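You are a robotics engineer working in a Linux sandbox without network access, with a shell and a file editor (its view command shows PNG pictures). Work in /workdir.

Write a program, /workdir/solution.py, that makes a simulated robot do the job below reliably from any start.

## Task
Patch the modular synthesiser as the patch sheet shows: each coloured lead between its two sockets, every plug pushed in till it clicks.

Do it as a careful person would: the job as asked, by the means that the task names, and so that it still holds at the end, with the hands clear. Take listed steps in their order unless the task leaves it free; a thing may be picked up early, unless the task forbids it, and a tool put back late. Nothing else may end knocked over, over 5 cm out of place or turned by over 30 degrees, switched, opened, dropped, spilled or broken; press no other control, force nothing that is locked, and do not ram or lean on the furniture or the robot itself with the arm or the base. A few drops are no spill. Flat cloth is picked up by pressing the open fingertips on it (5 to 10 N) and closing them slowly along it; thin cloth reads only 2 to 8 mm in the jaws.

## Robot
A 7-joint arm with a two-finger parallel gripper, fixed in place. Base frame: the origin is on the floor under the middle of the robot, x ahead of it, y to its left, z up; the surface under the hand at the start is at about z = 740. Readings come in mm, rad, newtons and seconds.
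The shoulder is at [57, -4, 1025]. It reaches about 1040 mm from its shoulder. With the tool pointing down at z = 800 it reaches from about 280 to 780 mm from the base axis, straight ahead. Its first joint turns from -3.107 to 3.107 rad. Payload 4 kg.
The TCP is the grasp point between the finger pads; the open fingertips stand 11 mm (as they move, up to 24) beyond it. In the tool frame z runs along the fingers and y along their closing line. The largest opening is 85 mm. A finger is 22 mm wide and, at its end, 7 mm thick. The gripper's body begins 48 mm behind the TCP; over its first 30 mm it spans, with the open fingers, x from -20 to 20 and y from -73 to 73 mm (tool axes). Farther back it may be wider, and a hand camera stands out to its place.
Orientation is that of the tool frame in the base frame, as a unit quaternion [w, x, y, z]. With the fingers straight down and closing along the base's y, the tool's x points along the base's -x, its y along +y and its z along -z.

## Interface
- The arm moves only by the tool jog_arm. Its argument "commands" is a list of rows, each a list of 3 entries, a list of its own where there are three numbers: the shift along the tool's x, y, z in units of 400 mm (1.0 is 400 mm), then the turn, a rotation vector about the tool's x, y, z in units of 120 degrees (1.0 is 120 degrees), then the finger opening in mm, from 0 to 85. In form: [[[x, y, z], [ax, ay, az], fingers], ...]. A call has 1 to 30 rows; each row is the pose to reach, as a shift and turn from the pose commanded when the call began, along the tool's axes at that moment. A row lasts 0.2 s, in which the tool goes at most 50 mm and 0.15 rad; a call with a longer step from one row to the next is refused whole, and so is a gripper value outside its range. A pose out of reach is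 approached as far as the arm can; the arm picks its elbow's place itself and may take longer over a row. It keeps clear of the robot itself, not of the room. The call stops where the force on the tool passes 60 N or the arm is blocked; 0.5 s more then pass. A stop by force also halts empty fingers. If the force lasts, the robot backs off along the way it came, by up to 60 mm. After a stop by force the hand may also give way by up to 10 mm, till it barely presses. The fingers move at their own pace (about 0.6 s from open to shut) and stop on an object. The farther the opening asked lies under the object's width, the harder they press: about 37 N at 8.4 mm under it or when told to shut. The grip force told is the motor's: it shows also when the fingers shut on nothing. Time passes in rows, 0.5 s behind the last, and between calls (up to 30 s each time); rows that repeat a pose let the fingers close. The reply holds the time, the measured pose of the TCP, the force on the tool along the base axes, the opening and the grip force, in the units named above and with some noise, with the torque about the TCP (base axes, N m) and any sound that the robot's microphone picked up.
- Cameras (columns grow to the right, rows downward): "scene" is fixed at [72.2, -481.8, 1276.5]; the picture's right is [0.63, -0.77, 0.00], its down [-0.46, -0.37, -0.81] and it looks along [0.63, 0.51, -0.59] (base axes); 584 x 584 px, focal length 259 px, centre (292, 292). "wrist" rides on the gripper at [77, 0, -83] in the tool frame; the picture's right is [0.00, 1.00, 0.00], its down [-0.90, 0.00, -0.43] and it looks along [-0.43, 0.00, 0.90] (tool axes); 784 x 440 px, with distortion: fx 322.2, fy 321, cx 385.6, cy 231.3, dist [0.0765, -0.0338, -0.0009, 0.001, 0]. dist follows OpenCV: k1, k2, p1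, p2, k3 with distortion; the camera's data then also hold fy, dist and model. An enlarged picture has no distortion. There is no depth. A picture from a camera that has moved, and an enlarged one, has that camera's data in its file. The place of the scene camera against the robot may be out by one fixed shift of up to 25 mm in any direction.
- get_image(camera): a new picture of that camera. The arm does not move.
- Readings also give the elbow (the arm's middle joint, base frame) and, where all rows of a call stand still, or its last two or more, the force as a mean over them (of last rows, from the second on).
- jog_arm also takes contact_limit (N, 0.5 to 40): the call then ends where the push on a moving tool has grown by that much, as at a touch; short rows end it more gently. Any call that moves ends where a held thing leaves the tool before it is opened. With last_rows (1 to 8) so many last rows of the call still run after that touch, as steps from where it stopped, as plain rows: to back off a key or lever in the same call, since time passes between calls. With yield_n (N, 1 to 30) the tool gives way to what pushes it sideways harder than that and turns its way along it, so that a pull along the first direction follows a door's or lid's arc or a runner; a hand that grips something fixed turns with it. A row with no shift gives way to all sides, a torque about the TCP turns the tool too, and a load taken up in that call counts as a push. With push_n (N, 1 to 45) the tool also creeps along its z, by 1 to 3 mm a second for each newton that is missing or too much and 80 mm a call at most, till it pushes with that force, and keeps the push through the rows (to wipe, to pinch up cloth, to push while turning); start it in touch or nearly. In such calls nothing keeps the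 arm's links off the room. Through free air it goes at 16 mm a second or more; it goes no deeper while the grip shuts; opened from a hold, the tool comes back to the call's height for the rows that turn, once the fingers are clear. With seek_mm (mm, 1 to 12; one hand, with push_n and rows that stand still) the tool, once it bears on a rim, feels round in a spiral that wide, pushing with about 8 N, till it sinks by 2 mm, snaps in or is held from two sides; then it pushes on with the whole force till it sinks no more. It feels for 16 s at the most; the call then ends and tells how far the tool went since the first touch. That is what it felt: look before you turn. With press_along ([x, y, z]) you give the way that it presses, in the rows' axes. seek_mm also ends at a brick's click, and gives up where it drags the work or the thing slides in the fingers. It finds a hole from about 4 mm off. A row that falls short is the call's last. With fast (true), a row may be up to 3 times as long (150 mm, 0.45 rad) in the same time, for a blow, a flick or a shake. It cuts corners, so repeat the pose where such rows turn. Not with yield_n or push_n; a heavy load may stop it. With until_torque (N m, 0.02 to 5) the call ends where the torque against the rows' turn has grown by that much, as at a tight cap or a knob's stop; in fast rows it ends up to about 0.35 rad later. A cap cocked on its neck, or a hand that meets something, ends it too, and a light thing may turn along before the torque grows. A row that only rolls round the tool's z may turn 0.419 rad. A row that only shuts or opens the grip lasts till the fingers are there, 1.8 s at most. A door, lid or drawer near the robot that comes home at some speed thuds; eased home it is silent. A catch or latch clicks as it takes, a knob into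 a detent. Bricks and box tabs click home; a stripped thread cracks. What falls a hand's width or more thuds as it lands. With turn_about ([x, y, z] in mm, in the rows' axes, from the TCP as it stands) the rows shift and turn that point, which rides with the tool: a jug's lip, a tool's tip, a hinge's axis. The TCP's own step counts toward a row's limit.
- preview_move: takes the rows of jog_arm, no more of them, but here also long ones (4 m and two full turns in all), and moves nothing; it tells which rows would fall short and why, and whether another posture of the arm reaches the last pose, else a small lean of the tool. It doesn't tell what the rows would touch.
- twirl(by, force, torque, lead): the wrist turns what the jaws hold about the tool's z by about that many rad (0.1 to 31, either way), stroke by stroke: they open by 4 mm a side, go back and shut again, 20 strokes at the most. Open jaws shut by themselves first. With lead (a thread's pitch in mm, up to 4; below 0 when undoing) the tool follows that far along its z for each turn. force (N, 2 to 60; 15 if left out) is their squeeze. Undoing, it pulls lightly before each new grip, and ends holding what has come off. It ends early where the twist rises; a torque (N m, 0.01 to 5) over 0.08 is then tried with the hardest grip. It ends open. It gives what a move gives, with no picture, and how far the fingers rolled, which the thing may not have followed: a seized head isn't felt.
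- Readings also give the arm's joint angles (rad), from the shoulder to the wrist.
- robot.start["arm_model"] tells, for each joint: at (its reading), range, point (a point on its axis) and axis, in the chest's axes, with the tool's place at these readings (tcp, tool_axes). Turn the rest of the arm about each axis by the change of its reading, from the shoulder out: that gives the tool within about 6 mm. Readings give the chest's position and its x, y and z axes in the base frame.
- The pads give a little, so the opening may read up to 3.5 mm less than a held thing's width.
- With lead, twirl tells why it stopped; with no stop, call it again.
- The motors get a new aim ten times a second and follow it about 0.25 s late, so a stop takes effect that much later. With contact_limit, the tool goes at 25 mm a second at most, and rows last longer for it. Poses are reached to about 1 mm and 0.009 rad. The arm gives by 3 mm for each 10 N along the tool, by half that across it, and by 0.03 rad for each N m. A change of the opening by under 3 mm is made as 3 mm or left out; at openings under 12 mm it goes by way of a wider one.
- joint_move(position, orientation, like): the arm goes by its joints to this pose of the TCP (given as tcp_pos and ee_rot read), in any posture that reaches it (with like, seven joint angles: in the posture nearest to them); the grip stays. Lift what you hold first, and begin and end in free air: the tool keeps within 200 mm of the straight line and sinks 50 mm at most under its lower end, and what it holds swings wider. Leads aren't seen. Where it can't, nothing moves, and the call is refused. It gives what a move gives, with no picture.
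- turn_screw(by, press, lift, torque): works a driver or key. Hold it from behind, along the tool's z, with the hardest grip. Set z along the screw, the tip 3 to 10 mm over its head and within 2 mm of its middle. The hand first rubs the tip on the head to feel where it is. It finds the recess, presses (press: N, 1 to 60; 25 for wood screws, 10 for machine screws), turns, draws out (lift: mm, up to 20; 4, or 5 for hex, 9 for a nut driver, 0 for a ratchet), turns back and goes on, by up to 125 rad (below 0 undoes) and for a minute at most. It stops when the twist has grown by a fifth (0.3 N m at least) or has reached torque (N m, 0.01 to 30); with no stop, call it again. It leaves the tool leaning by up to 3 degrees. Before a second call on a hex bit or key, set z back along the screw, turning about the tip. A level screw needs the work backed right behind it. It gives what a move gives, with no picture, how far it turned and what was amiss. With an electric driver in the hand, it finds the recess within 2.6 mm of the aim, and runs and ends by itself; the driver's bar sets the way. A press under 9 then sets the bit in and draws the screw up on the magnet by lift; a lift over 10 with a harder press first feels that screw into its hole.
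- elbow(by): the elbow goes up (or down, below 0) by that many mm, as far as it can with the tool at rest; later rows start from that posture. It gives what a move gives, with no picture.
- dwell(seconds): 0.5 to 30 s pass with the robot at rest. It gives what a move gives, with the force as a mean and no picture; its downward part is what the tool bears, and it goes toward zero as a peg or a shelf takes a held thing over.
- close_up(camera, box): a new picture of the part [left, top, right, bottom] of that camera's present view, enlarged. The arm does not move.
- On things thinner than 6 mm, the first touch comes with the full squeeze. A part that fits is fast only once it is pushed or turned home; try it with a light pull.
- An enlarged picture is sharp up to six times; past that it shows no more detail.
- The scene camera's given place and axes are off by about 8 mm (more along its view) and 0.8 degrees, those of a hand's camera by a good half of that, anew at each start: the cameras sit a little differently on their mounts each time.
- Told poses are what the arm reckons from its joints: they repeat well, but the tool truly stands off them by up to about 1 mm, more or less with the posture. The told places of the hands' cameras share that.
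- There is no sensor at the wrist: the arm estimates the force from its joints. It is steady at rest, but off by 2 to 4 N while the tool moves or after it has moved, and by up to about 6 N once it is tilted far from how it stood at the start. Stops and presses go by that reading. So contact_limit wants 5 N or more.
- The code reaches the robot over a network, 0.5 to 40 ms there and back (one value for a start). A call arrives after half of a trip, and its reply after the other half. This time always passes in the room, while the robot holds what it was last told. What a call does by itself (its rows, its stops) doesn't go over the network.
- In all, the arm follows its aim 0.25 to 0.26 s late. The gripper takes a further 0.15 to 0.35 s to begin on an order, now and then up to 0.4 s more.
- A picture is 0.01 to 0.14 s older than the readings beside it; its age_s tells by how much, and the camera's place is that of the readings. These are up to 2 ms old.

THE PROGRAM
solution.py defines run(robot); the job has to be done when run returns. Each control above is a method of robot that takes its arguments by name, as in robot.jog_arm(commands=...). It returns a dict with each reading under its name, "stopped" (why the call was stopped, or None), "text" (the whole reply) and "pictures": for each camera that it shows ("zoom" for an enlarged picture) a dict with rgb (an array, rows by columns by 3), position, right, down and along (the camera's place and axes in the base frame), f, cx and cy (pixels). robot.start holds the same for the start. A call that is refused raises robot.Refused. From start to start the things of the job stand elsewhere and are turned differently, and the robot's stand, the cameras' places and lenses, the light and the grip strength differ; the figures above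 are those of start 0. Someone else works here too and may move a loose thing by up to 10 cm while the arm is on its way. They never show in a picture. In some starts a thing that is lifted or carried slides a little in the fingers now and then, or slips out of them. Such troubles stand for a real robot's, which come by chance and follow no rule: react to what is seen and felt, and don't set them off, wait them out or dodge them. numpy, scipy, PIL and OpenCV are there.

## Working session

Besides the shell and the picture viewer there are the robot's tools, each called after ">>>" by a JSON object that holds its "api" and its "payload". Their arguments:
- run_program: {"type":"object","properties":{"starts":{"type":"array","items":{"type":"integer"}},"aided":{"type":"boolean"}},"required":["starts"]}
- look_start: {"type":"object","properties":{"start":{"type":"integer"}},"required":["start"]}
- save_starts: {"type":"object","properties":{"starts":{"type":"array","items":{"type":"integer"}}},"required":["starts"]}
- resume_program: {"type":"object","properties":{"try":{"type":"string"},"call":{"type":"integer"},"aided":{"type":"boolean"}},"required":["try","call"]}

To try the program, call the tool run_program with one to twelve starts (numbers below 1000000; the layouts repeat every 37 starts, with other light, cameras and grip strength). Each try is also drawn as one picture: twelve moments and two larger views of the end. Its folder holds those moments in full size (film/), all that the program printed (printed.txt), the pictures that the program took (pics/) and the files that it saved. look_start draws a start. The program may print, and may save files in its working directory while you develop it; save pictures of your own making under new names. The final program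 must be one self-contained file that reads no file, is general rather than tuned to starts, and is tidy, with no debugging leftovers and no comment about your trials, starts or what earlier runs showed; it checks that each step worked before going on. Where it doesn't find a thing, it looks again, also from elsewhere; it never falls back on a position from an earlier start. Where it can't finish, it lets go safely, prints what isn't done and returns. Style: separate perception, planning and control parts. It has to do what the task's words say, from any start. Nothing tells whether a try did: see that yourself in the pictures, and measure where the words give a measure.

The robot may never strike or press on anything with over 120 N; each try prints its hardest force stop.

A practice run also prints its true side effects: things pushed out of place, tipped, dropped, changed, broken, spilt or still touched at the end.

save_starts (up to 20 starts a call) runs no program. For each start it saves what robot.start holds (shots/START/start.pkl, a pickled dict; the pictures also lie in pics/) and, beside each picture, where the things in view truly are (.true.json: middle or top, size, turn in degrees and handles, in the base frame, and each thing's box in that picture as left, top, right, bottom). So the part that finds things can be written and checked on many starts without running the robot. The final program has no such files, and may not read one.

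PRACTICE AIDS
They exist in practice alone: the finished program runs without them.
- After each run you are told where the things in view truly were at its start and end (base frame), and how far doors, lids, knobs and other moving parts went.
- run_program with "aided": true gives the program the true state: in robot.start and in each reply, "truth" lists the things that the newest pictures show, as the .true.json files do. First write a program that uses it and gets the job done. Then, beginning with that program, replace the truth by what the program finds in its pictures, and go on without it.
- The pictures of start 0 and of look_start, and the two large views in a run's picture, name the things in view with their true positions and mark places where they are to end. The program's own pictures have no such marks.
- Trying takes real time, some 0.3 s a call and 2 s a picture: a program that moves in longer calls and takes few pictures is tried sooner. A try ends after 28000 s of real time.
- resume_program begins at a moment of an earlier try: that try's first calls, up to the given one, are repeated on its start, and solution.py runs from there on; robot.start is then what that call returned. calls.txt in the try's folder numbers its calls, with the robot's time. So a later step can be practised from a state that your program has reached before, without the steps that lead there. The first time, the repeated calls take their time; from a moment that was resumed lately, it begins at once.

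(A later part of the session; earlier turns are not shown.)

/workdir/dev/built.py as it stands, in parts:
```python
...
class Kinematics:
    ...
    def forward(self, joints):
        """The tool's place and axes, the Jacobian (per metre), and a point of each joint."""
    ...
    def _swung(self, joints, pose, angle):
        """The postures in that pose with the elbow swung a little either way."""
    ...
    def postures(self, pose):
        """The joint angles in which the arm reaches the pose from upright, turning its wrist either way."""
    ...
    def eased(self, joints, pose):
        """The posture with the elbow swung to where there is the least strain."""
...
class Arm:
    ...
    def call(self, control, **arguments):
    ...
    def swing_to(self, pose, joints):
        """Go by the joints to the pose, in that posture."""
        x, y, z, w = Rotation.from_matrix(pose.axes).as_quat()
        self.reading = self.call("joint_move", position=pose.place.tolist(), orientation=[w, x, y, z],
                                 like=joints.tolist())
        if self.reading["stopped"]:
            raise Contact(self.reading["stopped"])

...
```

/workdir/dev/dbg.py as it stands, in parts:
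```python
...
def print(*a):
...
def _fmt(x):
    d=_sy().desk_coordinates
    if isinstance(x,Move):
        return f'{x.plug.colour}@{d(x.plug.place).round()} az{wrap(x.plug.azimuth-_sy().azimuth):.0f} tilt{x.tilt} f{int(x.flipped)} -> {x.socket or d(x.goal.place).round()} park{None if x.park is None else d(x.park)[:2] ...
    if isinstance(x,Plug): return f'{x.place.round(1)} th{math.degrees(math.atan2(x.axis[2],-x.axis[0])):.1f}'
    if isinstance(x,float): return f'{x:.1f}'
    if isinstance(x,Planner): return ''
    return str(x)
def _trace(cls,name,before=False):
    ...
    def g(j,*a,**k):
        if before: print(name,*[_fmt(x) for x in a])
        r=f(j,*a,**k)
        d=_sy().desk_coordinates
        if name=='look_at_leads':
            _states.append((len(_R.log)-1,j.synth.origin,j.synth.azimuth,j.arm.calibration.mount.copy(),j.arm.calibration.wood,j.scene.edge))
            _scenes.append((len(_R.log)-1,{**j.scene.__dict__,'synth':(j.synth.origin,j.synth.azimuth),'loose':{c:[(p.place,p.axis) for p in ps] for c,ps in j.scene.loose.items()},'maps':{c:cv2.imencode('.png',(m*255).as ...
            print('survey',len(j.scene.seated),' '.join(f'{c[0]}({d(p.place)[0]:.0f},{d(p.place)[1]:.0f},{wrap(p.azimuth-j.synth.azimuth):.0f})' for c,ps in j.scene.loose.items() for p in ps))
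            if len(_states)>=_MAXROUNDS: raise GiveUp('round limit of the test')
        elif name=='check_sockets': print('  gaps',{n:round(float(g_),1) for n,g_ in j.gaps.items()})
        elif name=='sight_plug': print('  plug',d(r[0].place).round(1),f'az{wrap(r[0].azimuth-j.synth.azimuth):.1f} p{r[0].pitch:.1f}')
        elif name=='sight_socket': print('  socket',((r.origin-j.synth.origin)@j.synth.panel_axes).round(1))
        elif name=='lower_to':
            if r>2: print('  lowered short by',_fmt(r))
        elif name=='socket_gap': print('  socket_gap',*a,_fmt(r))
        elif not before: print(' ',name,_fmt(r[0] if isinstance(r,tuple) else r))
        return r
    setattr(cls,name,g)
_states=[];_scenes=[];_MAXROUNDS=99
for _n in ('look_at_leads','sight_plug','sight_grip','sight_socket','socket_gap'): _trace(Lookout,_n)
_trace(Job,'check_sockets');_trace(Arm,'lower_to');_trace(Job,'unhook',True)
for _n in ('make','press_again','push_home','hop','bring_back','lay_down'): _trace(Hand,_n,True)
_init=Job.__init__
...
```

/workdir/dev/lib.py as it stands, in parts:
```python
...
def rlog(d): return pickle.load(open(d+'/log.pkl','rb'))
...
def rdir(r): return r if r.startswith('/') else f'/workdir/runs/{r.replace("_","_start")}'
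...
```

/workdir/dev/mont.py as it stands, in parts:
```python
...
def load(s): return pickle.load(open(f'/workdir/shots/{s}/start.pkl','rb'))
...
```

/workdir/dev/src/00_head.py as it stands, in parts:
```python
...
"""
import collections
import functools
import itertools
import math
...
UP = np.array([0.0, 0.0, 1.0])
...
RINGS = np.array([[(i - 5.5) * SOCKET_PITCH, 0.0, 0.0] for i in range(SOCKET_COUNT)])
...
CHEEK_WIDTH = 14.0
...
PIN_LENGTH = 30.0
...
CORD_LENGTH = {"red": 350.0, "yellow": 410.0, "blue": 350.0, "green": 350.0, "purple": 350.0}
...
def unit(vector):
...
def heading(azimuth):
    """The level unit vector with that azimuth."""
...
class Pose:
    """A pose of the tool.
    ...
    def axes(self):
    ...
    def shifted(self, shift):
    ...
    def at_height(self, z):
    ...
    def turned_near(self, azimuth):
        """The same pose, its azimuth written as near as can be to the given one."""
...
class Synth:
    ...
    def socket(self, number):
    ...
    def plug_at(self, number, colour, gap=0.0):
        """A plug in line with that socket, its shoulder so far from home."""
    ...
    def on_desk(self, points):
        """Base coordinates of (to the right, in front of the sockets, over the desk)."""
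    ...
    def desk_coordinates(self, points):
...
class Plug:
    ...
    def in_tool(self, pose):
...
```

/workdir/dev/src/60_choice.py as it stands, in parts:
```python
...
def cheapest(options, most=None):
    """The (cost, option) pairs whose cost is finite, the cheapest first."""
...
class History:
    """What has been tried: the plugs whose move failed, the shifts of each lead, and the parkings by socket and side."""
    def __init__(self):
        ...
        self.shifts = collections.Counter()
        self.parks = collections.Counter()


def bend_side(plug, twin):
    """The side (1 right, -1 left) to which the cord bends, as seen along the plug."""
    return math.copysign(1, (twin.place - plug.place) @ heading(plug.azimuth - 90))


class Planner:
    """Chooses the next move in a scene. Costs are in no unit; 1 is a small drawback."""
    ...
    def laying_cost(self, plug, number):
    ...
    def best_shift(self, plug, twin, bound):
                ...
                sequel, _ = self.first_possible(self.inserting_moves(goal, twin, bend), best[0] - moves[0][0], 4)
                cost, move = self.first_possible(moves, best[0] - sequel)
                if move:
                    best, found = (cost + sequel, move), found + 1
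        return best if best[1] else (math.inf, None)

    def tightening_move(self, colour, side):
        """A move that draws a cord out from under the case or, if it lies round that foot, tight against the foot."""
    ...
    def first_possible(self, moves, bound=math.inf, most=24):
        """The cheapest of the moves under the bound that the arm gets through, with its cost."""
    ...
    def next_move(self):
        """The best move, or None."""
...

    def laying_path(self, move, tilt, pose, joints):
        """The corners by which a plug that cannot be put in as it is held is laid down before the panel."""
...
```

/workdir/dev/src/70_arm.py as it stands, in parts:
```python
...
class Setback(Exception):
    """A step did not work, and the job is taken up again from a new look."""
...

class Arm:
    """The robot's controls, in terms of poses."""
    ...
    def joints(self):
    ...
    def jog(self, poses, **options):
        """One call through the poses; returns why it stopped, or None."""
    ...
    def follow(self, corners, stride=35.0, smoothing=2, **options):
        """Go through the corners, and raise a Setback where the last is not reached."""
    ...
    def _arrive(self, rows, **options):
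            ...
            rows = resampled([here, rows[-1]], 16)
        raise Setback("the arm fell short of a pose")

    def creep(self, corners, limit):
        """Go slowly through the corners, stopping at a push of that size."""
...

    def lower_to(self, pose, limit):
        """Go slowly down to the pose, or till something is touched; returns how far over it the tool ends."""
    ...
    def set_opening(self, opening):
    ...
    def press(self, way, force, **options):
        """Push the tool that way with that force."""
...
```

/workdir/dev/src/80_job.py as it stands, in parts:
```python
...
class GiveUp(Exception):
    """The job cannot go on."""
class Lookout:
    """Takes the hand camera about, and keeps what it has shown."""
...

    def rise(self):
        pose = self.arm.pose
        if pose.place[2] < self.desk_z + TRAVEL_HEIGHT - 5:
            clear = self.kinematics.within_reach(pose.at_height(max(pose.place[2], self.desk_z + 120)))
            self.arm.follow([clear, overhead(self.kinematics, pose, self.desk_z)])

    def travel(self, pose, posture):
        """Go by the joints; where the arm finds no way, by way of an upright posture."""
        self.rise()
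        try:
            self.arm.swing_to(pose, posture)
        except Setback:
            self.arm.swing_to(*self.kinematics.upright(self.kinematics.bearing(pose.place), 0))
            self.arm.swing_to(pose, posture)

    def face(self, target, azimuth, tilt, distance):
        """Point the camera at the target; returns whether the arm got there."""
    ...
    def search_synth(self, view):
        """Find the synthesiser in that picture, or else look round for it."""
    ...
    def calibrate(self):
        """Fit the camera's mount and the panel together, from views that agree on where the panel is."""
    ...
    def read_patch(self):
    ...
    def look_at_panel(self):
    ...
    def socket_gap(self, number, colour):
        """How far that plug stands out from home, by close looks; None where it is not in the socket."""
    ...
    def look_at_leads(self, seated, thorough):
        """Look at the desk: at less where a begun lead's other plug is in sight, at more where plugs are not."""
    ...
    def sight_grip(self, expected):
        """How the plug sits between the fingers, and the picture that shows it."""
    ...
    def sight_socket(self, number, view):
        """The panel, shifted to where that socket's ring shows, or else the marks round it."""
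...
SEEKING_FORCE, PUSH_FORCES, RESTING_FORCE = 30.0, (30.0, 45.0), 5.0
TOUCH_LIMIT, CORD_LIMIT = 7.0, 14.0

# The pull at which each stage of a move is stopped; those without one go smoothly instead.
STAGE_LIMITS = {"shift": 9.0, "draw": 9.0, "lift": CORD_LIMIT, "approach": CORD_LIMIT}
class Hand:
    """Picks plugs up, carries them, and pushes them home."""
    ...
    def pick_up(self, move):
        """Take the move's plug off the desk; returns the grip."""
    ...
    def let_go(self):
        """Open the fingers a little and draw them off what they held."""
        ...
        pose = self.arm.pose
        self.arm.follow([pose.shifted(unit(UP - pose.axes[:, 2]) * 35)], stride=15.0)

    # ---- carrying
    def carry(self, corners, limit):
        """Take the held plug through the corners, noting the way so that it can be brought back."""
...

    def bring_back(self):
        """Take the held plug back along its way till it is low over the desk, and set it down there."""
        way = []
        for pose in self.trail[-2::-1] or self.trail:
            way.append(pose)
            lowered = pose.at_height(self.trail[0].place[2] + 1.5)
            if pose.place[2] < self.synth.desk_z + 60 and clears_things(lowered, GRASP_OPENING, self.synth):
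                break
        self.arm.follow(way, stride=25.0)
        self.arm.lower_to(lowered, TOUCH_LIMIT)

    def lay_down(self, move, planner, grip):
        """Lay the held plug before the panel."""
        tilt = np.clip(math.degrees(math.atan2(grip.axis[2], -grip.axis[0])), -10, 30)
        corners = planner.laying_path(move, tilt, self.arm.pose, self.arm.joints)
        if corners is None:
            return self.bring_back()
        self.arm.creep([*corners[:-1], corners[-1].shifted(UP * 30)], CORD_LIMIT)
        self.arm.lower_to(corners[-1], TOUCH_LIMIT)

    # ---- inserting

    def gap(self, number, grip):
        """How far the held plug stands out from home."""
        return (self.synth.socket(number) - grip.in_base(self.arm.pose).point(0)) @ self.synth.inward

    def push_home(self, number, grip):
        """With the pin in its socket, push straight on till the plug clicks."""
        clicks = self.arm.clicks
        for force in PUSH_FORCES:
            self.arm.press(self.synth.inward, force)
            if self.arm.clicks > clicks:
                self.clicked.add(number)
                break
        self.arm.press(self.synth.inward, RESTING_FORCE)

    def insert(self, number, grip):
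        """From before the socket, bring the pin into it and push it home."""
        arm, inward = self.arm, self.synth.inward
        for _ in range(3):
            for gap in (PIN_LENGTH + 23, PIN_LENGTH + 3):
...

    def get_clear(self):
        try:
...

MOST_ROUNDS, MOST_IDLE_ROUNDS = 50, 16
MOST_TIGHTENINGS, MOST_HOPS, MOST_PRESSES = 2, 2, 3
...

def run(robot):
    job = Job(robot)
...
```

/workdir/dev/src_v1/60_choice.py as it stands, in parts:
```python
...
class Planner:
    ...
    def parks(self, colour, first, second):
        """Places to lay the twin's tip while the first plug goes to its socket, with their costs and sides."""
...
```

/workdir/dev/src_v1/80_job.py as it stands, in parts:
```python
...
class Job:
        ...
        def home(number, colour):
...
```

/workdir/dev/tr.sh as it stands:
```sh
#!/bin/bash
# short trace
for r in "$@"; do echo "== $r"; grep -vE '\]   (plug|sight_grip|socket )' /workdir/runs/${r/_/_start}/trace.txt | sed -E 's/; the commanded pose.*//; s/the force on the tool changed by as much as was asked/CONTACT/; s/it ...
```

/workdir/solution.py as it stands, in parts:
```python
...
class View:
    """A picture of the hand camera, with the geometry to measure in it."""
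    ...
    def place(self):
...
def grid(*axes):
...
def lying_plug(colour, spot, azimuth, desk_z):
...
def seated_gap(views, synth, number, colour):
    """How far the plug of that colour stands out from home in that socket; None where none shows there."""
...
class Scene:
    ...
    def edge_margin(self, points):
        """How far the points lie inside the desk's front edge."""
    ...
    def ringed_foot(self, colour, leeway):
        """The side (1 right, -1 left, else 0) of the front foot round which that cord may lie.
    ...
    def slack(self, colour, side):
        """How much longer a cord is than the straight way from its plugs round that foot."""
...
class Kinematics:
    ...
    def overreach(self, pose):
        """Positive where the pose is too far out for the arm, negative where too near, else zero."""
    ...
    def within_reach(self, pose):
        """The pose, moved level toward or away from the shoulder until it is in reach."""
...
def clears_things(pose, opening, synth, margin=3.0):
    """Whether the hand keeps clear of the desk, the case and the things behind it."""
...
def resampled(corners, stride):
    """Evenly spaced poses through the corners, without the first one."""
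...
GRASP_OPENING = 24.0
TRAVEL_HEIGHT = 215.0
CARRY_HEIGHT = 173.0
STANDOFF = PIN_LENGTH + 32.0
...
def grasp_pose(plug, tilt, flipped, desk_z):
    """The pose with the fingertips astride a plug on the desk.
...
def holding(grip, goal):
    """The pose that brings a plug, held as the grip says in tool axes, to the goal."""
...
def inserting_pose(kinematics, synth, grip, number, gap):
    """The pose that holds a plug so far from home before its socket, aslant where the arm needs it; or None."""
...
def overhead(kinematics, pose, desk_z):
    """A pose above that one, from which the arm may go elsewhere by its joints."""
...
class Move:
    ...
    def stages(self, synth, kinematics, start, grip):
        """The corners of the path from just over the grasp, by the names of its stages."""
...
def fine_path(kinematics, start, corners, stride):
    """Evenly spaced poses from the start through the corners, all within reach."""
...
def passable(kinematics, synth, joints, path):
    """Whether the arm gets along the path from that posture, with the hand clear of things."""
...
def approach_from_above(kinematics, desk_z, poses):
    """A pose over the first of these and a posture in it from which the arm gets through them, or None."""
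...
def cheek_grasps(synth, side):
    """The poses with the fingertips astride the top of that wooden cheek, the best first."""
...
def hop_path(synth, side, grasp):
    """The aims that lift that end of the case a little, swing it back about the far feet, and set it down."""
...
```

```bash
cd /workdir/dev; cp -r src src_v2 && python - <<'E'
import re
def sub(path, old, new, count=1):
    s=open(path).read()
    assert s.count(old)>=1, (path, old[:60])
    assert count!=1 or s.count(old)==1, (path,'multi', old[:60])
    open(path,'w').write(s.replace(old,new))

sub('src/00_head.py','import collections\nimport functools','import collections\nimport contextlib\nimport functools')

# ---- planner
c='src/60_choice.py'
sub(c,'''                cost, move = self.first_possible(moves, best[0] - sequel)
                if move:
                    best, found = (cost + sequel, move), found + 1
''','''                cost, move = self.first_possible(moves, best[0] - sequel) if sequel < math.inf else (sequel, None)
                if move:
                    best, found = (cost + sequel, move), found + 1
''')
s=open(c).read()
i=s.index('    def laying_path(')
s=s[:i]+'''    def laying_path(self, colour, number, tether, tilt, pose, joints):
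        """The corners by which a plug that is held before that socket is laid down within reach of its tether."""
        synth, goals = self.synth, []
        for aside, front, turn in grid((0, -50, 50, -100, 100), (90, 115, 140), (0, -30, 30)):
            spot = synth.on_desk((RINGS[number - 1, 0] + aside, front, 0))
            goal = lying_plug(colour, spot, synth.azimuth + turn, synth.desk_z)
            if tether is None or 100 < np.linalg.norm(spot - tether) < CORD_LENGTH[colour] - 50:
                goals.append((self.laying_cost(goal, number) + abs(aside) / 60 + abs(turn) / 40, goal))
        for (_, goal), more_tilt in itertools.product(cheapest(goals, 8), (0, 15, 30)):
            end = grasp_pose(goal, tilt + more_tilt, False, synth.desk_z).shifted(UP * 3).turned_near(pose.azimuth)
            corners = [self.kinematics.within_reach(corner.at_height(synth.desk_z + CARRY_HEIGHT))
                       for corner in (pose, end)] + [end]
            if not self.kinematics.overreach(end) and passable(
                    self.kinematics, synth, joints, fine_path(self.kinematics, pose, corners, 40)[1:]):
                return corners
        return None
'''
s=s.replace('''        self.parks = collections.Counter()

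''','''        self.parks = collections.Counter()

    def note(self, move, synth):
        if move.socket is None:
            self.shifts[move.plug.colour] += 1
        elif move.park is not None:
            self.parks[move.socket, np.sign(synth.desk_coordinates(move.park)[0] - RINGS[move.socket - 1, 0])] += 1

''')
open(c,'w').write(s)

a='src/70_arm.py'
sub(a,'''class Arm:''','''class Shortfall(Setback):
    """The arm did not reach a pose."""


class Arm:''')
sub(a,'raise Setback("the arm fell short of a pose")','raise Shortfall("the arm fell short of a pose")')
sub(a,'''    def lower_to(self''','''    def nudge_to(self, pose, stride, **options):
        """Go straight to a pose nearby; returns why the call stopped, or None."""
        return self.jog(resampled([self.pose.turned_near(pose.azimuth), pose], stride) + [pose], **options)

    def lower_to(self''')

j='src/80_job.py'
s=open(j).read()
def between(s,a,b,new):
    i=s.index(a);k=s.index(b,i);return s[:i]+new+s[k:]
s=between(s,'    def rise(self):','    def travel(self','''    def rise(self):
        """Take the hand up to where the arm may swing; where it falls short, unwind the wrist and try again."""
        for turn, aside in ((0, 0), (25, 0), (25, 80), (-25, 80)):
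            pose = self.arm.pose
            if pose.place[2] > self.desk_z + TRAVEL_HEIGHT - 15:
                return
            clear = self.kinematics.within_reach(pose.at_height(max(pose.place[2], self.desk_z + 120)))
            bearing = self.kinematics.bearing(pose.place)
            above = Pose(pose.place + heading(bearing - math.copysign(90, bearing)) * aside,
                         pose.azimuth - turn * np.sign(self.arm.joints[-1]))
            with contextlib.suppress(Shortfall):
                return self.arm.follow([*([] if turn else [clear]), overhead(self.kinematics, above, self.desk_z)])
        if self.arm.pose.place[2] < self.desk_z + CARRY_HEIGHT:
            raise Setback("the hand could not be raised")

''')
s=s.replace('''        self.arm.follow([pose.shifted(unit(UP - pose.axes[:, 2]) * 35)], stride=15.0)
''','''        with contextlib.suppress(Shortfall):
            self.arm.follow([pose.shifted(unit(UP - pose.axes[:, 2]) * 35)], stride=15.0)
''')
s=between(s,'    def bring_back(self):','    def get_clear(self):','''    def bring_back(self):
        """Take the held plug back along its way till it is low over the desk, and set it down well inside the edge."""
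        scene, way = self.lookout.scene, []
        for pose in self.trail[-2::-1] or self.trail:
            way.append(pose)
            lowered = pose.at_height(self.trail[0].place[2] + 1.5)
            if pose.place[2] < self.synth.desk_z + 60 and clears_things(lowered, GRASP_OPENING, self.synth):
                break
        self.arm.follow(way, stride=25.0)
        inner = lowered.shifted(-scene.edge[1] * max(0.0, SAFE_MARGIN - scene.edge_margin(lowered.place)))
        if clears_things(inner, GRASP_OPENING, self.synth) and not self.kinematics.overreach(inner):
            self.arm.nudge_to(inner.at_height(self.arm.pose.place[2]), 15.0, contact_limit=CORD_LIMIT)
            lowered = replace(lowered, place=self.arm.pose.at_height(lowered.place[2]).place)
        self.arm.lower_to(lowered, TOUCH_LIMIT)

    def lay_down(self, planner, number, grip, twin_place):
        """Lay the plug that is held before that socket on the desk; returns whether there was a way."""
        seated = [self.synth.socket(other) for other, colour in self.entered.items() if colour == grip.colour]
        tilt = np.clip(math.degrees(math.atan2(grip.axis[2], -grip.axis[0])), -10, 30)
        corners = planner.laying_path(grip.colour, number, (*seated, twin_place)[0], tilt, self.arm.pose, self.arm.joints)
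        if corners:
            self.arm.creep([*corners[:-1], corners[-1].shifted(UP * 30)], CORD_LIMIT)
            self.arm.lower_to(corners[-1], TOUCH_LIMIT)
        return corners is not None

    # ---- sockets

    def push_home(self, number):
        """With the pin in its socket, push straight on till the plug clicks; returns whether it did."""
        clicks = self.arm.clicks
        for force in PUSH_FORCES:
            self.arm.press(self.synth.inward, force)
            if self.arm.clicks > clicks:
                self.clicked.add(number)
                break
        self.arm.press(self.synth.inward, RESTING_FORCE)
        return self.arm.clicks > clicks

    def draw_out(self, number, limit):
        """Pull the held plug out of its socket with no more than that force; returns whether it came."""
        start = self.arm.pose
        self.arm.nudge_to(start.shifted(-self.synth.inward * STANDOFF), 4.0, contact_limit=limit)
        if (start.place - self.arm.pose.place) @ self.synth.inward < PIN_LENGTH + 10 or not self.arm.holds_plug:
            return False
        del self.entered[number]
        self.clicked.discard(number)
        return True

    def insert(self, number, grip):
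        """From before the socket, bring the pin into it and push it home; one that does not click comes out again."""
        arm, inward = self.arm, self.synth.inward
        for _ in range(3):
            for gap in (PIN_LENGTH + 23, PIN_LENGTH + 3):
                grip, view = self.lookout.sight_grip(grip)
                pose = inserting_pose(self.kinematics, self.lookout.sight_socket(number, view), grip, number, gap)
                if pose is None:
                    raise Setback("the plug has turned too far in the fingers")
                arm.creep([pose], CORD_LIMIT)
            clicks = arm.clicks
            arm.press(inward, SEEKING_FORCE, seek_mm=4)
            travelled = (arm.pose.place - pose.place) @ inward
            if arm.clicks > clicks or travelled > 12:
                self.entered[number] = grip.colour
                if arm.clicks > clicks:
                    return self.clicked.add(number)
                arm.nudge_to(pose.shifted(inward * (travelled - 1)), 10.0)
                if self.push_home(number) or not self.draw_out(number, LIGHT_PULL):
                    return None
            else:
                arm.follow([pose.shifted(-inward * (STANDOFF - PIN_LENGTH))], stride=10.0)
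        raise Setback(f"the plug did not go home in socket {number}")

    def take_seated(self, number, gap):
        """Take hold of the plug that stands so far out of that socket; returns the grip."""
        colour = self.entered[number]
        level = lying_plug(colour, np.zeros(3), 0, 0)
        for tilt in (22.0, 27.0, 18.0, 14.0):
            grip = level.in_tool(grasp_pose(level, tilt, False, 0).shifted(np.array([-3.0, 0, -3.0])))
            pose = holding(grip, self.synth.plug_at(number, colour, max(gap, 0.0)))
            way = approach_from_above(self.kinematics, self.synth.desk_z, [
                pose.shifted(UP * 45), pose, *(pose.shifted(self.synth.inward * far) for far in (gap + 6, -STANDOFF))])
            if way:
                self.lookout.travel(*way)
                self.arm.set_opening(GRASP_OPENING)
                self.arm.follow([pose.shifted(UP * 45)], stride=25.0)
                self.arm.lower_to(pose, TOUCH_LIMIT)
                self.arm.set_opening(0.0)
                if not self.arm.holds_plug:
                    raise Setback(f"the fingers did not get hold of the plug in socket {number}")
                return grip
        raise Setback(f"the plug in socket {number} is out of reach")

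    # ---- whole steps

    def make(self, move, planner):
        """Make a move; where it fails, put the plug down before the Setback goes on."""
        grip, stage = self.pick_up(move), None
        try:
            self.carry([self.kinematics.within_reach(self.trail[0].shifted(UP * 25))], CORD_LIMIT)
            grip, _ = self.lookout.sight_grip(grip)
            if move.socket and not inserting_pose(self.kinematics, self.synth, grip, move.socket, STANDOFF):
                raise Setback("the plug sits too far turned in the fingers")
            start = self.arm.pose.turned_near(self.trail[-1].azimuth)
            for stage, corners in move.stages(self.synth, self.kinematics, start, grip).items():
                if stage == "lower":
                    self.arm.lower_to(corners[-1].shifted(UP), TOUCH_LIMIT)
                else:
                    self.carry(corners, STAGE_LIMITS.get(stage))
            if move.socket:
                self.insert(move.socket, grip)
        except Setback:
            if self.arm.holds_something and move.socket not in self.entered:
                if stage not in ("cross", "lay", "approach") or not self.lay_down(planner, move.socket, grip, move.park):
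                    self.bring_back()
            raise
        self.let_go()

    def press_again(self, number, gap):
        """Push on a plug that is in its socket but not home."""
        self.take_seated(number, gap)
        self.push_home(number)
        self.let_go()

    def unplug(self, number, gap, planner):
        """Take a plug out of its socket again, and lay it on the desk."""
        grip = self.take_seated(number, gap)
        if not self.draw_out(number, FIRM_PULL):
            raise Setback(f"the plug did not come out of socket {number}")
        if not self.lay_down(planner, number, grip, None):
            self.insert(number, grip)
        self.let_go()

    def touch_case(self):
        """Lower the open fingers astride the cheek till they touch the case; returns their height."""
        self.arm.nudge_to(self.arm.pose.shifted(-UP * 18), 2.0, contact_limit=6)
        return self.arm.pose.place[2]

    def hop(self, side, lengths):
        """Lift that end of the case a little and set it down farther back, so that its foot steps over a cord.

        While the foot comes down on the cord, the case stands higher, and goes on by the next length.
        Returns how far it went.
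        """
        arm, gone = self.arm, 0.0
        ways = ((grasp, approach_from_above(self.kinematics, self.synth.desk_z, [
            grasp.shifted(UP * 20), grasp, *hop_path(self.synth, side, grasp, sum(lengths))]))
                for grasp in cheek_grasps(self.synth, side))
        grasp, way = next((option for option in ways if option[1]), (None, None))
        if way is None:
            raise Setback("the end of the case is out of reach")
        self.lookout.travel(*way)
        arm.set_opening(GRASP_OPENING)
        arm.follow([grasp.shifted(UP * 10)])
        level = self.touch_case()
        for length in lengths:
            arm.set_opening(0.0)
            if abs(arm.width - CHEEK_WIDTH) > 3:
                raise Setback("the fingers did not get hold of the case")
            arm.jog(hop_path(self.synth, side, arm.pose.at_height(level), length))
            gone += length
            arm.set_opening(GRASP_OPENING)
            arm.nudge_to(arm.pose.at_height(level + 10), 10.0)
            if self.touch_case() < level + 2.0:
                break
        self.let_go()
        return gone

''')
s=s.replace('''TOUCH_LIMIT, CORD_LIMIT = 7.0, 14.0
''','''TOUCH_LIMIT, CORD_LIMIT, LIGHT_PULL, FIRM_PULL = 7.0, 14.0, 8.0, 35.0
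SAFE_MARGIN = 55.0
''')
s=between(s,'MOST_ROUNDS, MOST_IDLE_ROUNDS','def run(robot):','''MOST_ROUNDS, MOST_IDLE_ROUNDS = 60, 16
MOST_TIGHTENINGS = 2
FIRST_HOP, NEXT_HOP, MOST_HOPPED = 46.0, 20.0, 86.0

# How far a plug may seem to stand out: one that has clicked, in a far look, and one that has not, in close ones.
CLICKED_GAP, SILENT_GAP = 6.0, 2.0


class Job:
    """Looks, lets the planner choose a move, makes it, and looks again, till every plug is home."""

    def __init__(self, robot):
        self.arm = Arm(robot)
        self.lookout = Lookout(self.arm)
        self.hand = Hand(self.arm, self.lookout)
        self.start_view = View(robot.start["pictures"]["wrist"], self.arm.calibration)
        self.history = History()
        self.gaps = {}
        self.pressed = set()
        self.snagged = set()
        self.tightenings = collections.Counter()
        self.hopped = 0.0

    def is_home(self, number):
        gap = self.gaps.get(number, math.inf)
        return gap < CLICKED_GAP if number in self.hand.clicked else gap < SILENT_GAP and number in self.pressed

    def unfinished(self):
        """The sockets that do not yet have their plug home, with the colour that belongs there."""
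        return {number: colour for colour, sockets in self.lookout.patch.items() for number in sockets
                if not self.is_home(number)}

    def check_sockets(self):
        """Measure how far each plug that was put in stands out; where there is doubt, look closely."""
        self.lookout.look_at_panel()
        self.gaps = {}
        for number, colour in list(self.hand.entered.items()):
            gap = seated_gap(self.lookout.views, self.lookout.synth, number, colour)
            if gap is None or gap > CLICKED_GAP or number not in self.hand.clicked:
                gap = self.lookout.socket_gap(number, colour)
            if gap is None:
                del self.hand.entered[number]
                self.hand.clicked.discard(number)
            else:
                self.gaps[number] = gap
        self.pressed &= set(self.gaps)

    def unhook(self, planner, colour, side):
        """The next step in freeing a cord that may lie round a foot of the case."""
        if self.tightenings[colour] < MOST_TIGHTENINGS and self.lookout.scene.slack(colour, side) > 35:
            self.tightenings[colour] += 1
            move = planner.tightening_move(colour, side)
            if move:
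                return self.hand.make(move, planner)
        self.tightenings[colour] = MOST_TIGHTENINGS - 1
        self.snagged.discard(colour)
        count = int((MOST_HOPPED - (self.hopped or FIRST_HOP)) / NEXT_HOP)
        lengths = ([] if self.hopped else [FIRST_HOP]) + [NEXT_HOP] * count
        self.hopped += lengths[0]
        self.hopped += self.hand.hop(side, lengths) - lengths[0]

    def one_step(self, thorough):
        """Do the next step towards the patch."""
        unsure = [number for number in self.hand.entered if not self.is_home(number)]
        if unsure and unsure[0] not in self.pressed:
            self.pressed.add(unsure[0])
            return self.hand.press_again(unsure[0], self.gaps[unsure[0]])
        self.lookout.look_at_leads(dict(self.hand.entered), thorough)
        scene = self.lookout.scene
        planner = Planner(scene, self.lookout.patch, self.arm.kinematics, self.history)
        if unsure:
            self.pressed.discard(unsure[0])
            return self.hand.unplug(unsure[0], self.gaps[unsure[0]], planner)
        if self.hopped + NEXT_HOP <= MOST_HOPPED and len(self.hand.entered) % 2 == 0:
            for colour in sorted(planner.waiting):
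                side = scene.ringed_foot(colour, 25.0 if colour in self.snagged else 6.0)
                if side:
                    return self.unhook(planner, colour, side)
        move = planner.next_move()
        if move is None:
            raise Setback("no loose plug can be taken")
        self.history.note(move, scene.synth)
        try:
            self.hand.make(move, planner)
        except Setback as setback:
            self.history.failures.append(move.plug)
            if isinstance(setback, Contact):
                self.snagged.add(move.plug.colour)
            raise

    def work(self):
        self.lookout.search_synth(self.start_view)
        self.lookout.calibrate()
        self.lookout.read_patch()
        fewest, idle_rounds, thorough = math.inf, 0, True
        for _ in range(MOST_ROUNDS):
            self.check_sockets()
            left = len(self.unfinished())
            if not left:
                return
            idle_rounds = 0 if left < fewest else idle_rounds + 1
            fewest = min(fewest, left)
            if idle_rounds > MOST_IDLE_ROUNDS:
                break
            try:
                self.one_step(thorough)
                thorough = False
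            except Setback as setback:
                print("Setback:", setback)
                self.hand.get_clear()
                thorough = True
        raise GiveUp("too many steps failed")


''')
open(j,'w').write(s)

d=open('dbg.py').read()
d=d.replace("+(f' draw{x.draw:.0f}' if x.draw else '')","+('' if x.draw is None else f' draw{d(x.draw)[:2].round()}')+('' if x.twin is None else f' bend{bend_side(x.plug,x.twin):.0f}')")
d=d.replace('_J.failures','_J.history.failures')
d=d.replace("for _n in ('make','press_again','push_home','hop','bring_back','lay_down'): _trace(Hand,_n,True)","for _n in ('make','press_again','push_home','hop','bring_back','lay_down','unplug'): _trace(Hand,_n,True)\nfor _n in ('draw_out','touch_case'): _trace(Hand,_n)")
d=d.replace("_states=[];_scenes=[];_MAXROUNDS=99","_states=[];_scenes=[];_MAXROUNDS=99\n#EXPERIMENT")
open('dbg.py','w').write(d)
E
cat > mk.sh <<'E'
#!/bin/bash
# mk.sh [maxrounds] [experiment file] -> debug build ; mk.sh final -> clean build
cd /workdir/dev
if [ "$1" = final ]; then cat src/*.py > ../solution.py; else cat src/*.py dbg.py $2 | sed "s/_MAXROUNDS=99/_MAXROUNDS=${1:-99}/" > ../solution.py; fi
python -c "import ast;ast.parse(open('/workdir/solution.py').read())"; wc -l ../solution.py
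E
cat > x_bend.py <<'E'

BEND_COST=-6.0
_one=Job.one_step
def _one2(j,th):
    if len(j.hand.entered)==1 and not getattr(j,'_un',0):
        j._un=1
        j.lookout.look_at_leads(dict(j.hand.entered),True)
        P=Planner(j.lookout.scene,j.lookout.patch,j.arm.kinematics,j.history)
        n=list(j.hand.entered)[0];o=j.lookout.synth.origin.copy()
        try: j.hand.unplug(n,j.gaps[n],P)
        finally:
            j.hand.get_clear();j.lookout.look_at_panel();print('synth moved',(j.lookout.synth.origin-o).round(1))
        return
    return _one(j,th)
Job.one_step=_one2
E
./mk.sh 9 x_bend.py; python offplan.py 0 1 2 5
```

```text
2464 ../solution.py
0 b(-54,127,-109)t18>4R/-251 g(-171,114,154)t18>7Rd/-154 y(-459,5,160)t0>(-497,51)/-80 r(245,193,134)t18>5R/-134 p(351,80,-158)t18>9R/-202 [17s]
1 b(-2,94,-115)t18>4Rd/115 y(-425,117,152)t14>2R/208 g(-188,100,-163)t14>7Rd/163 r(220,109,148)t18>5Ld/212 p(475,-61,167)t0>(493,-3)/40 [8s]
2 b(-49,162,-118)t18>6L/118 y(-438,171,178)t0>(-210,203)/0 r(304,73,-170)t18>5Rd/170 g(-303,168,-160)t18>7R/160 p(431,4,-137)t18>9R/-223 [7s]
5 b(89,190,-90)t18>6L/90 r(202,159,-144)t18>5Ld/144 y(-374,84,160)t18>2R/200 g(-283,27,-175)t0>(-285,87)/0 p(423,133,-161)t18>9R/-199 [7s]
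```

>>> {"api": "run_program", "payload": {"starts": [2,5], "aided": true}}

```text
start 2: the program ran to its end; ended at 576 s after 218 calls; force stops 0; side effects: none; picture: runs/016_start2/film.png
truly, at the start (base frame, mm): red synthesiser lead middle [621.0, 270.0, 743.0]; red synthesiser plug middle [525.0, 198.0, 747.0], turned -42.0 degrees; red synthesiser plug middle [559.0, 167.0, 747.0], turned -42.0 degrees; yellow synthesiser lead middle [153.0, 770.0, 745.0]; yellow synthesiser plug middle [23.0, 694.0, 747.0], turned -54.0 degrees; yellow synthesiser plug middle [88.0, 676.0, 747.0], turned -66.0 degrees; blue synthesiser lead middle [286.0, 508.0, 743.0]; blue synthesiser plug middle [283.0, 387.0, 747.0], turned 10.0 degrees; blue synthesiser plug middle [328.0, 395.0, 747.0], turned 10.0 degrees; green synthesiser lead middle [157.0, 698.0, 743.0]; green synthesiser plug middle [74.0, 611.0, 747.0], turned -36.0 degrees; green synthesiser plug middle [112.0, 586.0, 747.0], turned -32.0 degrees; purple synthesiser lead middle [740.0, 219.0, 743.0]; purple synthesiser plug middle [699.0, 106.0, 747.0], turned -9.0 degrees; purple synthesiser plug middle [744.0, 99.0, 747.0], turned -9.0 degrees; modular synthesiser middle [487.0, 500.0, 804.0], turned -52.0 degrees
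truly, at the end (base frame, mm): red synthesiser lead middle [621.0, 270.0, 743.0]; red synthesiser plug middle [525.0, 198.0, 747.0], turned -42.0 degrees; red synthesiser plug middle [559.0, 167.0, 747.0], turned -42.0 degrees; yellow synthesiser lead middle [309.0, 381.0, 780.0]; yellow synthesiser plug middle [190.0, 516.0, 747.0], turned 41.0 degrees; yellow synthesiser plug middle [466.0, 417.0, 800.0], turned 156.0 degrees; blue synthesiser lead middle [316.0, 438.0, 805.0]; blue synthesiser plug middle [423.0, 474.0, 800.0], turned 101.0 degrees; blue synthesiser plug middle [379.0, 531.0, 800.0], turned 134.0 degrees; green synthesiser lead middle [158.0, 699.0, 743.0]; green synthesiser plug middle [82.0, 610.0, 748.0], turned -31.0 degrees; green synthesiser plug middle [112.0, 586.0, 747.0], turned -32.0 degrees; purple synthesiser lead middle [740.0, 219.0, 743.0]; purple synthesiser plug middle [699.0, 106.0, 747.0], turned -9.0 degrees; purple synthesiser plug middle [744.0, 99.0, 747.0], turned -9.0 degrees; modular synthesiser middle [487.0, 500.0, 804.0], turned -52.0 degrees
[218|576] Stopped, as round limit of the test. Not done: red in socket 1, red in socket 5, yellow in socket 2, green in socket 7, green in socket 10, purple in socket 9, purple in socket 11. | setbacks 0 | real 663

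start 5: the program ran to its end; ended at 597 s after 241 calls; force stops 0; side effects: none; picture: runs/016_start5/film.png
truly, at the start (base frame, mm): red synthesiser lead middle [504.0, -31.0, 743.0]; red synthesiser plug middle [397.0, -85.0, 747.0], turned -52.0 degrees; red synthesiser plug middle [425.0, -121.0, 747.0], turned -52.0 degrees; yellow synthesiser lead middle [582.0, 484.0, 743.0]; yellow synthesiser plug middle [463.0, 549.0, 747.0], turned -107.0 degrees; yellow synthesiser plug middle [449.0, 506.0, 747.0], turned -108.0 degrees; blue synthesiser lead middle [393.0, 140.0, 743.0]; blue synthesiser plug middle [373.0, 21.0, 747.0], turned 2.0 degrees; blue synthesiser plug middle [419.0, 22.0, 747.0], turned 2.0 degrees; green synthesiser lead middle [624.0, 447.0, 745.0]; green synthesiser plug middle [505.0, 456.0, 747.0], turned -86.0 degrees; green synthesiser plug middle [509.0, 411.0, 747.0], turned -83.0 degrees; purple synthesiser lead middle [530.0, -238.0, 743.0]; purple synthesiser plug middle [411.0, -259.0, 747.0], turned -69.0 degrees; purple synthesiser plug middle [428.0, -302.0, 747.0], turned -69.0 degrees; modular synthesiser middle [621.0, 133.0, 804.0], turned -88.0 degrees
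truly, at the end (base frame, mm): red synthesiser lead middle [449.0, 253.0, 830.0]; yellow synthesiser lead middle [582.0, 485.0, 743.0]; yellow synthesiser plug middle [463.0, 549.0, 747.0], turned -107.0 degrees; yellow synthesiser plug middle [449.0, 506.0, 748.0], turned -108.0 degrees; blue synthesiser lead middle [443.0, 183.0, 823.0]; green synthesiser lead middle [458.0, 52.0, 830.0]; green synthesiser plug middle [555.0, 112.0, 800.0], turned 100.0 degrees; green synthesiser plug middle [560.0, 4.0, 801.0], turned 152.0 degrees; purple synthesiser lead middle [530.0, -238.0, 743.0]; purple synthesiser plug middle [411.0, -259.0, 747.0], turned -69.0 degrees; purple synthesiser plug middle [428.0, -302.0, 747.0], turned -69.0 degrees
[241|597] Stopped, as round limit of the test. Not done: yellow in socket 2, yellow in socket 8, purple in socket 9, purple in socket 11. | setbacks 0 | real 769
```

```bash
cd /workdir/dev; S=1 ./tr.sh 016_2 016_5
```

```text
== 016_2
[18|53] survey 0 r(261,78,-170) r(306,70,-170) y(-436,174,-180) y(-379,133,163) b(-46,163,-118) b(-25,122,-119) g(-301,170,-160) g(-343,185,-163) p(433,0,-138) p(467,-31,
[18|53] make blue@[-25 122 7.] az-119 tilt18.0 f0 -> 6 park[-268 100.] turn119 bend1 
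[49|134] survey 1 r(305,70,-170) r(260,78,-170) y(-436,174,178) y(-379,133,163) b(-121,114,87) g(-301,170,-160) g(-343,185,-165) p(432,0,-137) p(466,-31,-138)
[49|134] unplug 6 1.3 
[55|150]  ~ heard: pop
[55|150]   draw_out True
[55|150] lay_down  6 [-1.4  0 18.8] th22.0 None
[63|172] synth moved [-0.1 -0.4  0 ]
[69|182] survey 0 r(260,78,-169) r(305,70,-170) y(-437,173,-180) y(-379,133,165) b(-90,152,50) b(-19,133,-8) g(-302,170,-160) g(-344,185,-165) p(432,0,-138) p(466,-32,-13
[69|182] make blue@[-19 133 7.] az-8 tilt22.0 f0 -> 4 park[160 100.] turn8 bend-1 
[96|251] survey 1 r(260,78,-170) r(306,70,-170) y(-378,131,165) b(108,111,-66) g(-301,170,-160) g(-343,185,-163) p(433,0,-143) p(467,-32,-143)
[96|251] make blue@[108 111 7.] az-66 tilt18.0 f0 -> 6 turn66 
[125|311] survey 2 r(260,80,-170) r(305,71,-170) y(-436,173,-180) y(-379,133,163) g(-301,170,-160) g(-343,185,-164) p(432,2,-138) p(466,-30,-140)
[125|311] make yellow@[-379 133 7.] az163 tilt14.0 f0 -> 8 park[-256 100.] turn197 bend1 
[154|393] survey 3 r(260,79,-170) r(306,71,-171) y(-94,114,75) g(-301,170,-159) g(-339,180,-158) p(467,-31,-141) p(433,1,-143)
[154|393] make yellow@[-94 114 7.] az75 tilt0.0 f0 -> [-196 156 7.] turn0 
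[163|420]  ~ CONTACT
[163|420]   lowered short by 7.9
[172|438]   lowered short by 2.9
[178|460] survey 3 r(260,79,-170) r(306,70,-171) y(-193,153,90) g(-301,170,-159) g(-339,180,-157) p(433,0,-144) p(466,-32,-140)
[178|460] make yellow@[-193 153 7.] az90 tilt0.0 f0 -> [-240 116 7.] turn-40 
[198|518] survey 3 r(260,79,-171) r(306,71,-172) y(-150,118,80) g(-301,170,-160) g(-339,180,-158) p(433,1,-143) p(467,-31,-142)
[198|518] make yellow@[-150 118 7.] az80 tilt0.0 f0 -> [-187 166 7.] turn0 
[212|554]   lowered short by 2.4
[218|576] survey 3 r(260,78,-170) r(306,70,-170) y(-179,162,92) g(-301,170,-159) g(-339,180,-157) p(433,0,-143) p(466,-32,-142)
[218|576] Stopped, as round limit of the test Not done: red in socket 1, red in socket 5, yellow in socket 2, green in socket 7, green in socket 10, purple in socket 9, p
== 016_5
[18|55] survey 0 r(238,133,-144) r(201,160,-144) y(-418,66,158) y(-376,82,157) b(88,191,-91) b(89,145,-91) g(-284,26,-175) g(-329,28,-179) p(422,136,-162) p(378,151,-162)
[18|55] make blue@[ 89 145 7.] az-91 tilt18.0 f0 -> 6 park[-268 100.] turn91 bend1 
[49|134] survey 1 r(238,133,-144) r(201,160,-144) y(-418,65,158) y(-375,82,156) b(-126,111,87) g(-283,25,-175) g(-329,27,-178) p(423,136,-163) p(379,151,-163)
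[49|134] unplug 6 -0.1 
[55|150]  ~ heard: pop
[55|150]   draw_out True
[55|150] lay_down  6 [-1.4  0 18.8] th22.0 None
[63|172] synth moved [0.1 0.1 0 ]
[69|183] survey 0 r(238,133,-144) r(201,160,-144) y(-417,66,160) y(-375,82,156) b(-92,151,49) b(-21,134,-7) g(-283,26,-175) g(-329,28,-179) p(423,136,-162) p(379,151,-162
[69|183] make blue@[-21 134 7.] az-7 tilt18.0 f0 -> 4 park[160 100.] turn7 bend-1 
[96|253] survey 1 r(201,160,-144) r(238,133,-146) y(-418,66,157) y(-375,81,159) b(111,111,-68) g(-283,26,-175) g(-329,28,-177) p(379,151,-162)
[96|253] make blue@[111 111 7.] az-68 tilt18.0 f0 -> 6 turn68 
[126|314] survey 2 r(238,133,-144) r(201,160,-144) y(-417,66,158) y(-374,82,154) g(-283,26,-175) g(-328,28,-178) p(423,136,-163) p(379,151,-163)
[126|314] make red@[238 133 7.] az-144 tilt18.0 f0 -> 5 park[-304 100.] turn144 draw[188 422.] bend1 
[154|397] survey 3 r(-173,107,78) y(-418,66,156) y(-375,82,157) g(-283,26,-174) g(-329,28,-178) p(379,151,-162)
[154|397] make red@[-173 107 7.] az78 tilt18.0 f0 -> 1 turn-78 
[183|456] survey 4 y(-418,66,157) y(-374,81,157) g(-283,26,-176) g(-328,28,-179) p(423,136,-163) p(379,151,-163)
[183|456] make green@[-328 28 7.] az-179 tilt14.0 f0 -> 7 park[268 100.] turn179 bend-1 
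[212|540] survey 5 y(-375,82,155) y(-418,66,159) g(119,115,-86) p(379,151,-161)
[212|540] make green@[119 115 7.] az-86 tilt18.0 f0 -> 10 turn86 
[241|597] survey 6 y(-418,66,157) y(-375,82,159) p(423,136,-162) p(379,151,-163)
[241|597] Stopped, as round limit of the test Not done: yellow in socket 2, yellow in socket 8, purple in socket 9, purple in socket 11.
```

```bash
cd /workdir/dev; python - <<'E'
from off import *
st=pickle.load(open('/workdir/shots/0/start.pkl','rb'))
m=st['arm_model'];print(m['range'],m['at'],np.round(m['point'],1),np.round(m['axis'],2))
for r in ('016_2','016_5'):
    L=rlog(rdir(r));print(L[55][2]['text'][:420])
E
grep -h '\]   socket ' ../runs/01[56]*/trace.txt | sed -E 's/.*socket \[//; s/\]//' | python -c "
import sys,numpy as np
a=np.array([[float(x) for x in l.split()] for l in sys.stdin]);print(len(a),a.mean(0),a.std(0),np.abs(a).max(0))"; rm -f o.png; python - <<'E'
import cv2,numpy as np
ims=[cv2.imread(f'/workdir/shots/{s}/pics/000_scene.png') for s in (0,2,14)]
cv2.imwrite('/workdir/dev/o.png',np.hstack(ims))
E
```

```text
[[-3.05433, 3.05433], [-2.19911, 2.19911], [-3.05433, 3.05433], [0.03491, 2.53073], [-3.05433, 3.05433], [-2.04204, 2.04204], [-3.05433, 3.05433]] [-0.68207, 0.4112, -1.39975, 1.48091, 0.40788, 1.58458, 2.44608] [[  60.     0.  -128.4]
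 [  56.6   -4.2    0. ]
 [ 117.9  -62.1  192.8]
 [ 179.4 -110.7  388.2]
 [ 335.5   27.5  393.7]
 [ 416.6   95.6  395.3]
 [ 416.9   95.4  227.8]] [[ 0.    0.    1.  ]
 [ 0.63  0.78  0.  ]
 [-0.31  0.25 -0.92]
 [-0.59  0.7   0.39]
 [-0.77 -0.64 -0.01]
 [-0.64  0.77 -0.  ]
 [-0.    0.    1.  ]]
t: 150.4
tcp_pos: [376.1, 436.9, 865.6]
ee_rot: [-0.105, -0.318, 0.942, -0.037]
ft_force: [-1.2, -0.1, -1.3]
moment: [0.14, -0.05, -0.13]
width: 14.8
finger_force: 28.2
joint angles: [0.733, 0.902, -0.391, 1.126, 0.232, 1.375, 2.705]
elbow: [307.8, 216.2, 1287.0]
joints allow a turn about the tool's z of: [6.283, -0.698]
chest position: [-0.1, 0.1, 1024.8]
chest axes: [[1.0, 0.0, 0.0], [0.0, 1.0, 0.0], [0.0, 0.0, 1.0
t: 150.4
tcp_pos: [495.2, 146.4, 865.0]
ee_rot: [-0.114, -0.02, 0.993, -0.002]
ft_force: [2.2, -1.5, 0.3]
moment: [0.2, 0.18, -0.17]
width: 14.8
finger_force: 44.5
joint angles: [-0.019, 0.768, -0.534, 1.475, 0.297, 1.211, 2.621]
elbow: [349.8, -12.0, 1330.0]
joints allow a turn about the tool's z of: [6.283, -1.047]
chest position: [-0.1, 0.2, 1024.9]
chest axes: [[1.0, 0.0, 0.0], [0.0, 1.0, 0.0], [0.0, 0.0, 1.0]]
h
80 [-0.245   -0.03875 -0.01   ] [0.29702693 0.72102249 0.18947295] [1.  2.3 1.6]
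```

View /workdir/dev/o.png

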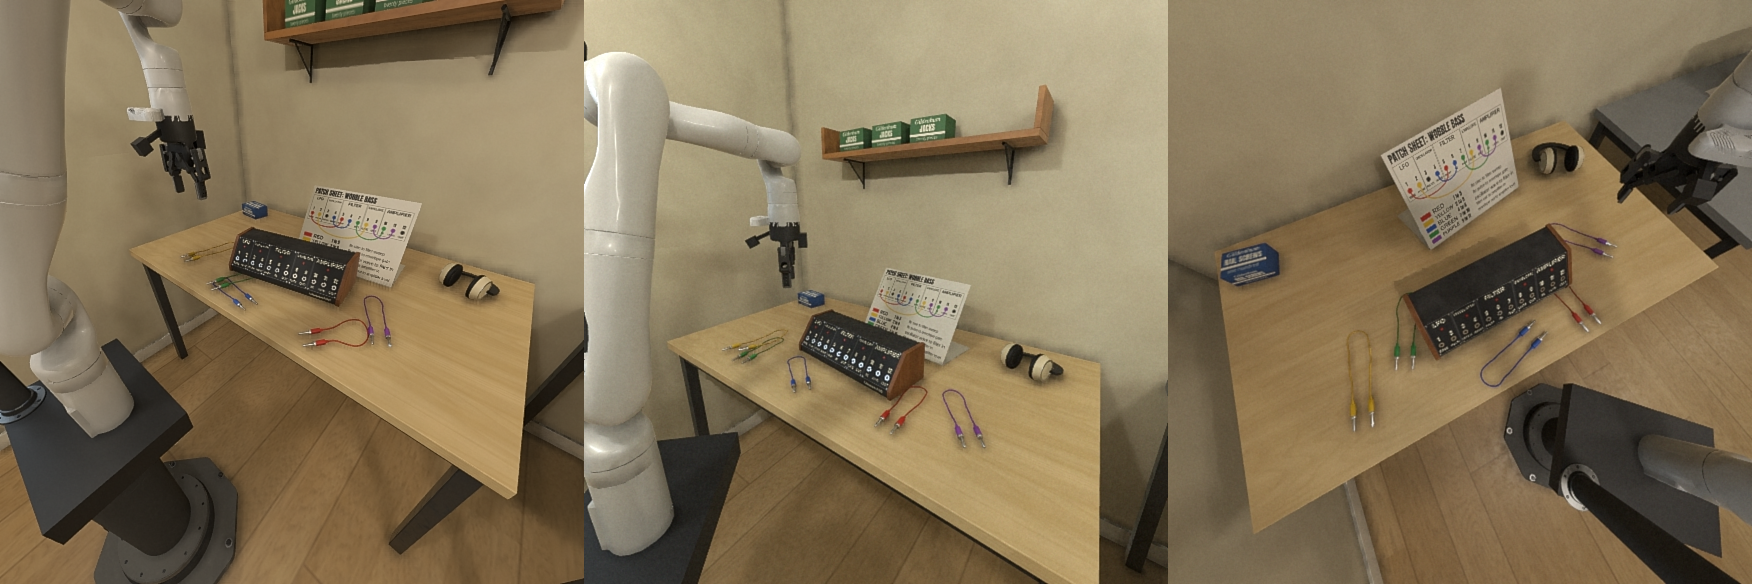

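```bash
cd /workdir/dev; cat > x_flip.py <<'E'

def _work(j):
    arm=j.arm;K=arm.kinematics;j.lookout.search_synth(j.start_view)
    def flip(q):
        q=q.copy();q[4]-=math.copysign(math.pi,q[4]);q[5]*=-1;q[6]-=math.copysign(math.pi,q[6]);return q
    def go(q,tag):
        place,axes=K.forward(q)[:2];x,y,z,w=Rotation.from_matrix(axes).as_quat()
        try:
            arm.reading=arm.call("joint_move",position=place.tolist(),orientation=[w,x,y,z],like=q.tolist())
            print(tag,'want',q.round(2),'got',arm.joints.round(2),'F',arm.reading['ft_force'],arm.reading['t']);return True
        except Setback as e: print(tag,'want',q.round(2),e);return False
    q0=arm.joints;go(flip(q0),'direct')
    up=np.radians([10,-10,-25,80,30,15,150.]);go(up,'a');go(flip(up),'b');go(flip(q0),'c')
    for t in (60,-60,-130,0):
        try: arm.follow([replace(arm.pose,azimuth=t,tilt=15)]);print(t,arm.joints,arm.reading['ft_force'])
        except Setback as e: print(t,e,arm.reading['text'][-400:])
    for d in ((150,0,-100),(0,250,0),(0,-500,0),(-150,200,100)):
        try:
            p=arm.pose;g=replace(p.shifted(np.array(d)),tilt=0);m=K.follow(arm.joints,resampled([p,g],35))
            arm.follow([g]);print(d,arm.joints,None if m is None else m.round(2),arm.reading['ft_force'])
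        except Setback as e: print(d,e,arm.reading['text'][-400:])
    q=arm.joints;p=arm.pose
    for k in range(12):
        q=max(K._swung(q,p,0.15) or [q],key=lambda x:x[2])
    print('j5 other side');q1=flip(K.eased(K.postures(p)[0],p));go(q1,'d');q2=q1.copy();q2[4]*=-1;go(q2,'e');go(q0,'back')
    raise GiveUp('x')
Job.work=_work
E
./mk.sh 9 x_flip.py
```

```text
2476 ../solution.py
```

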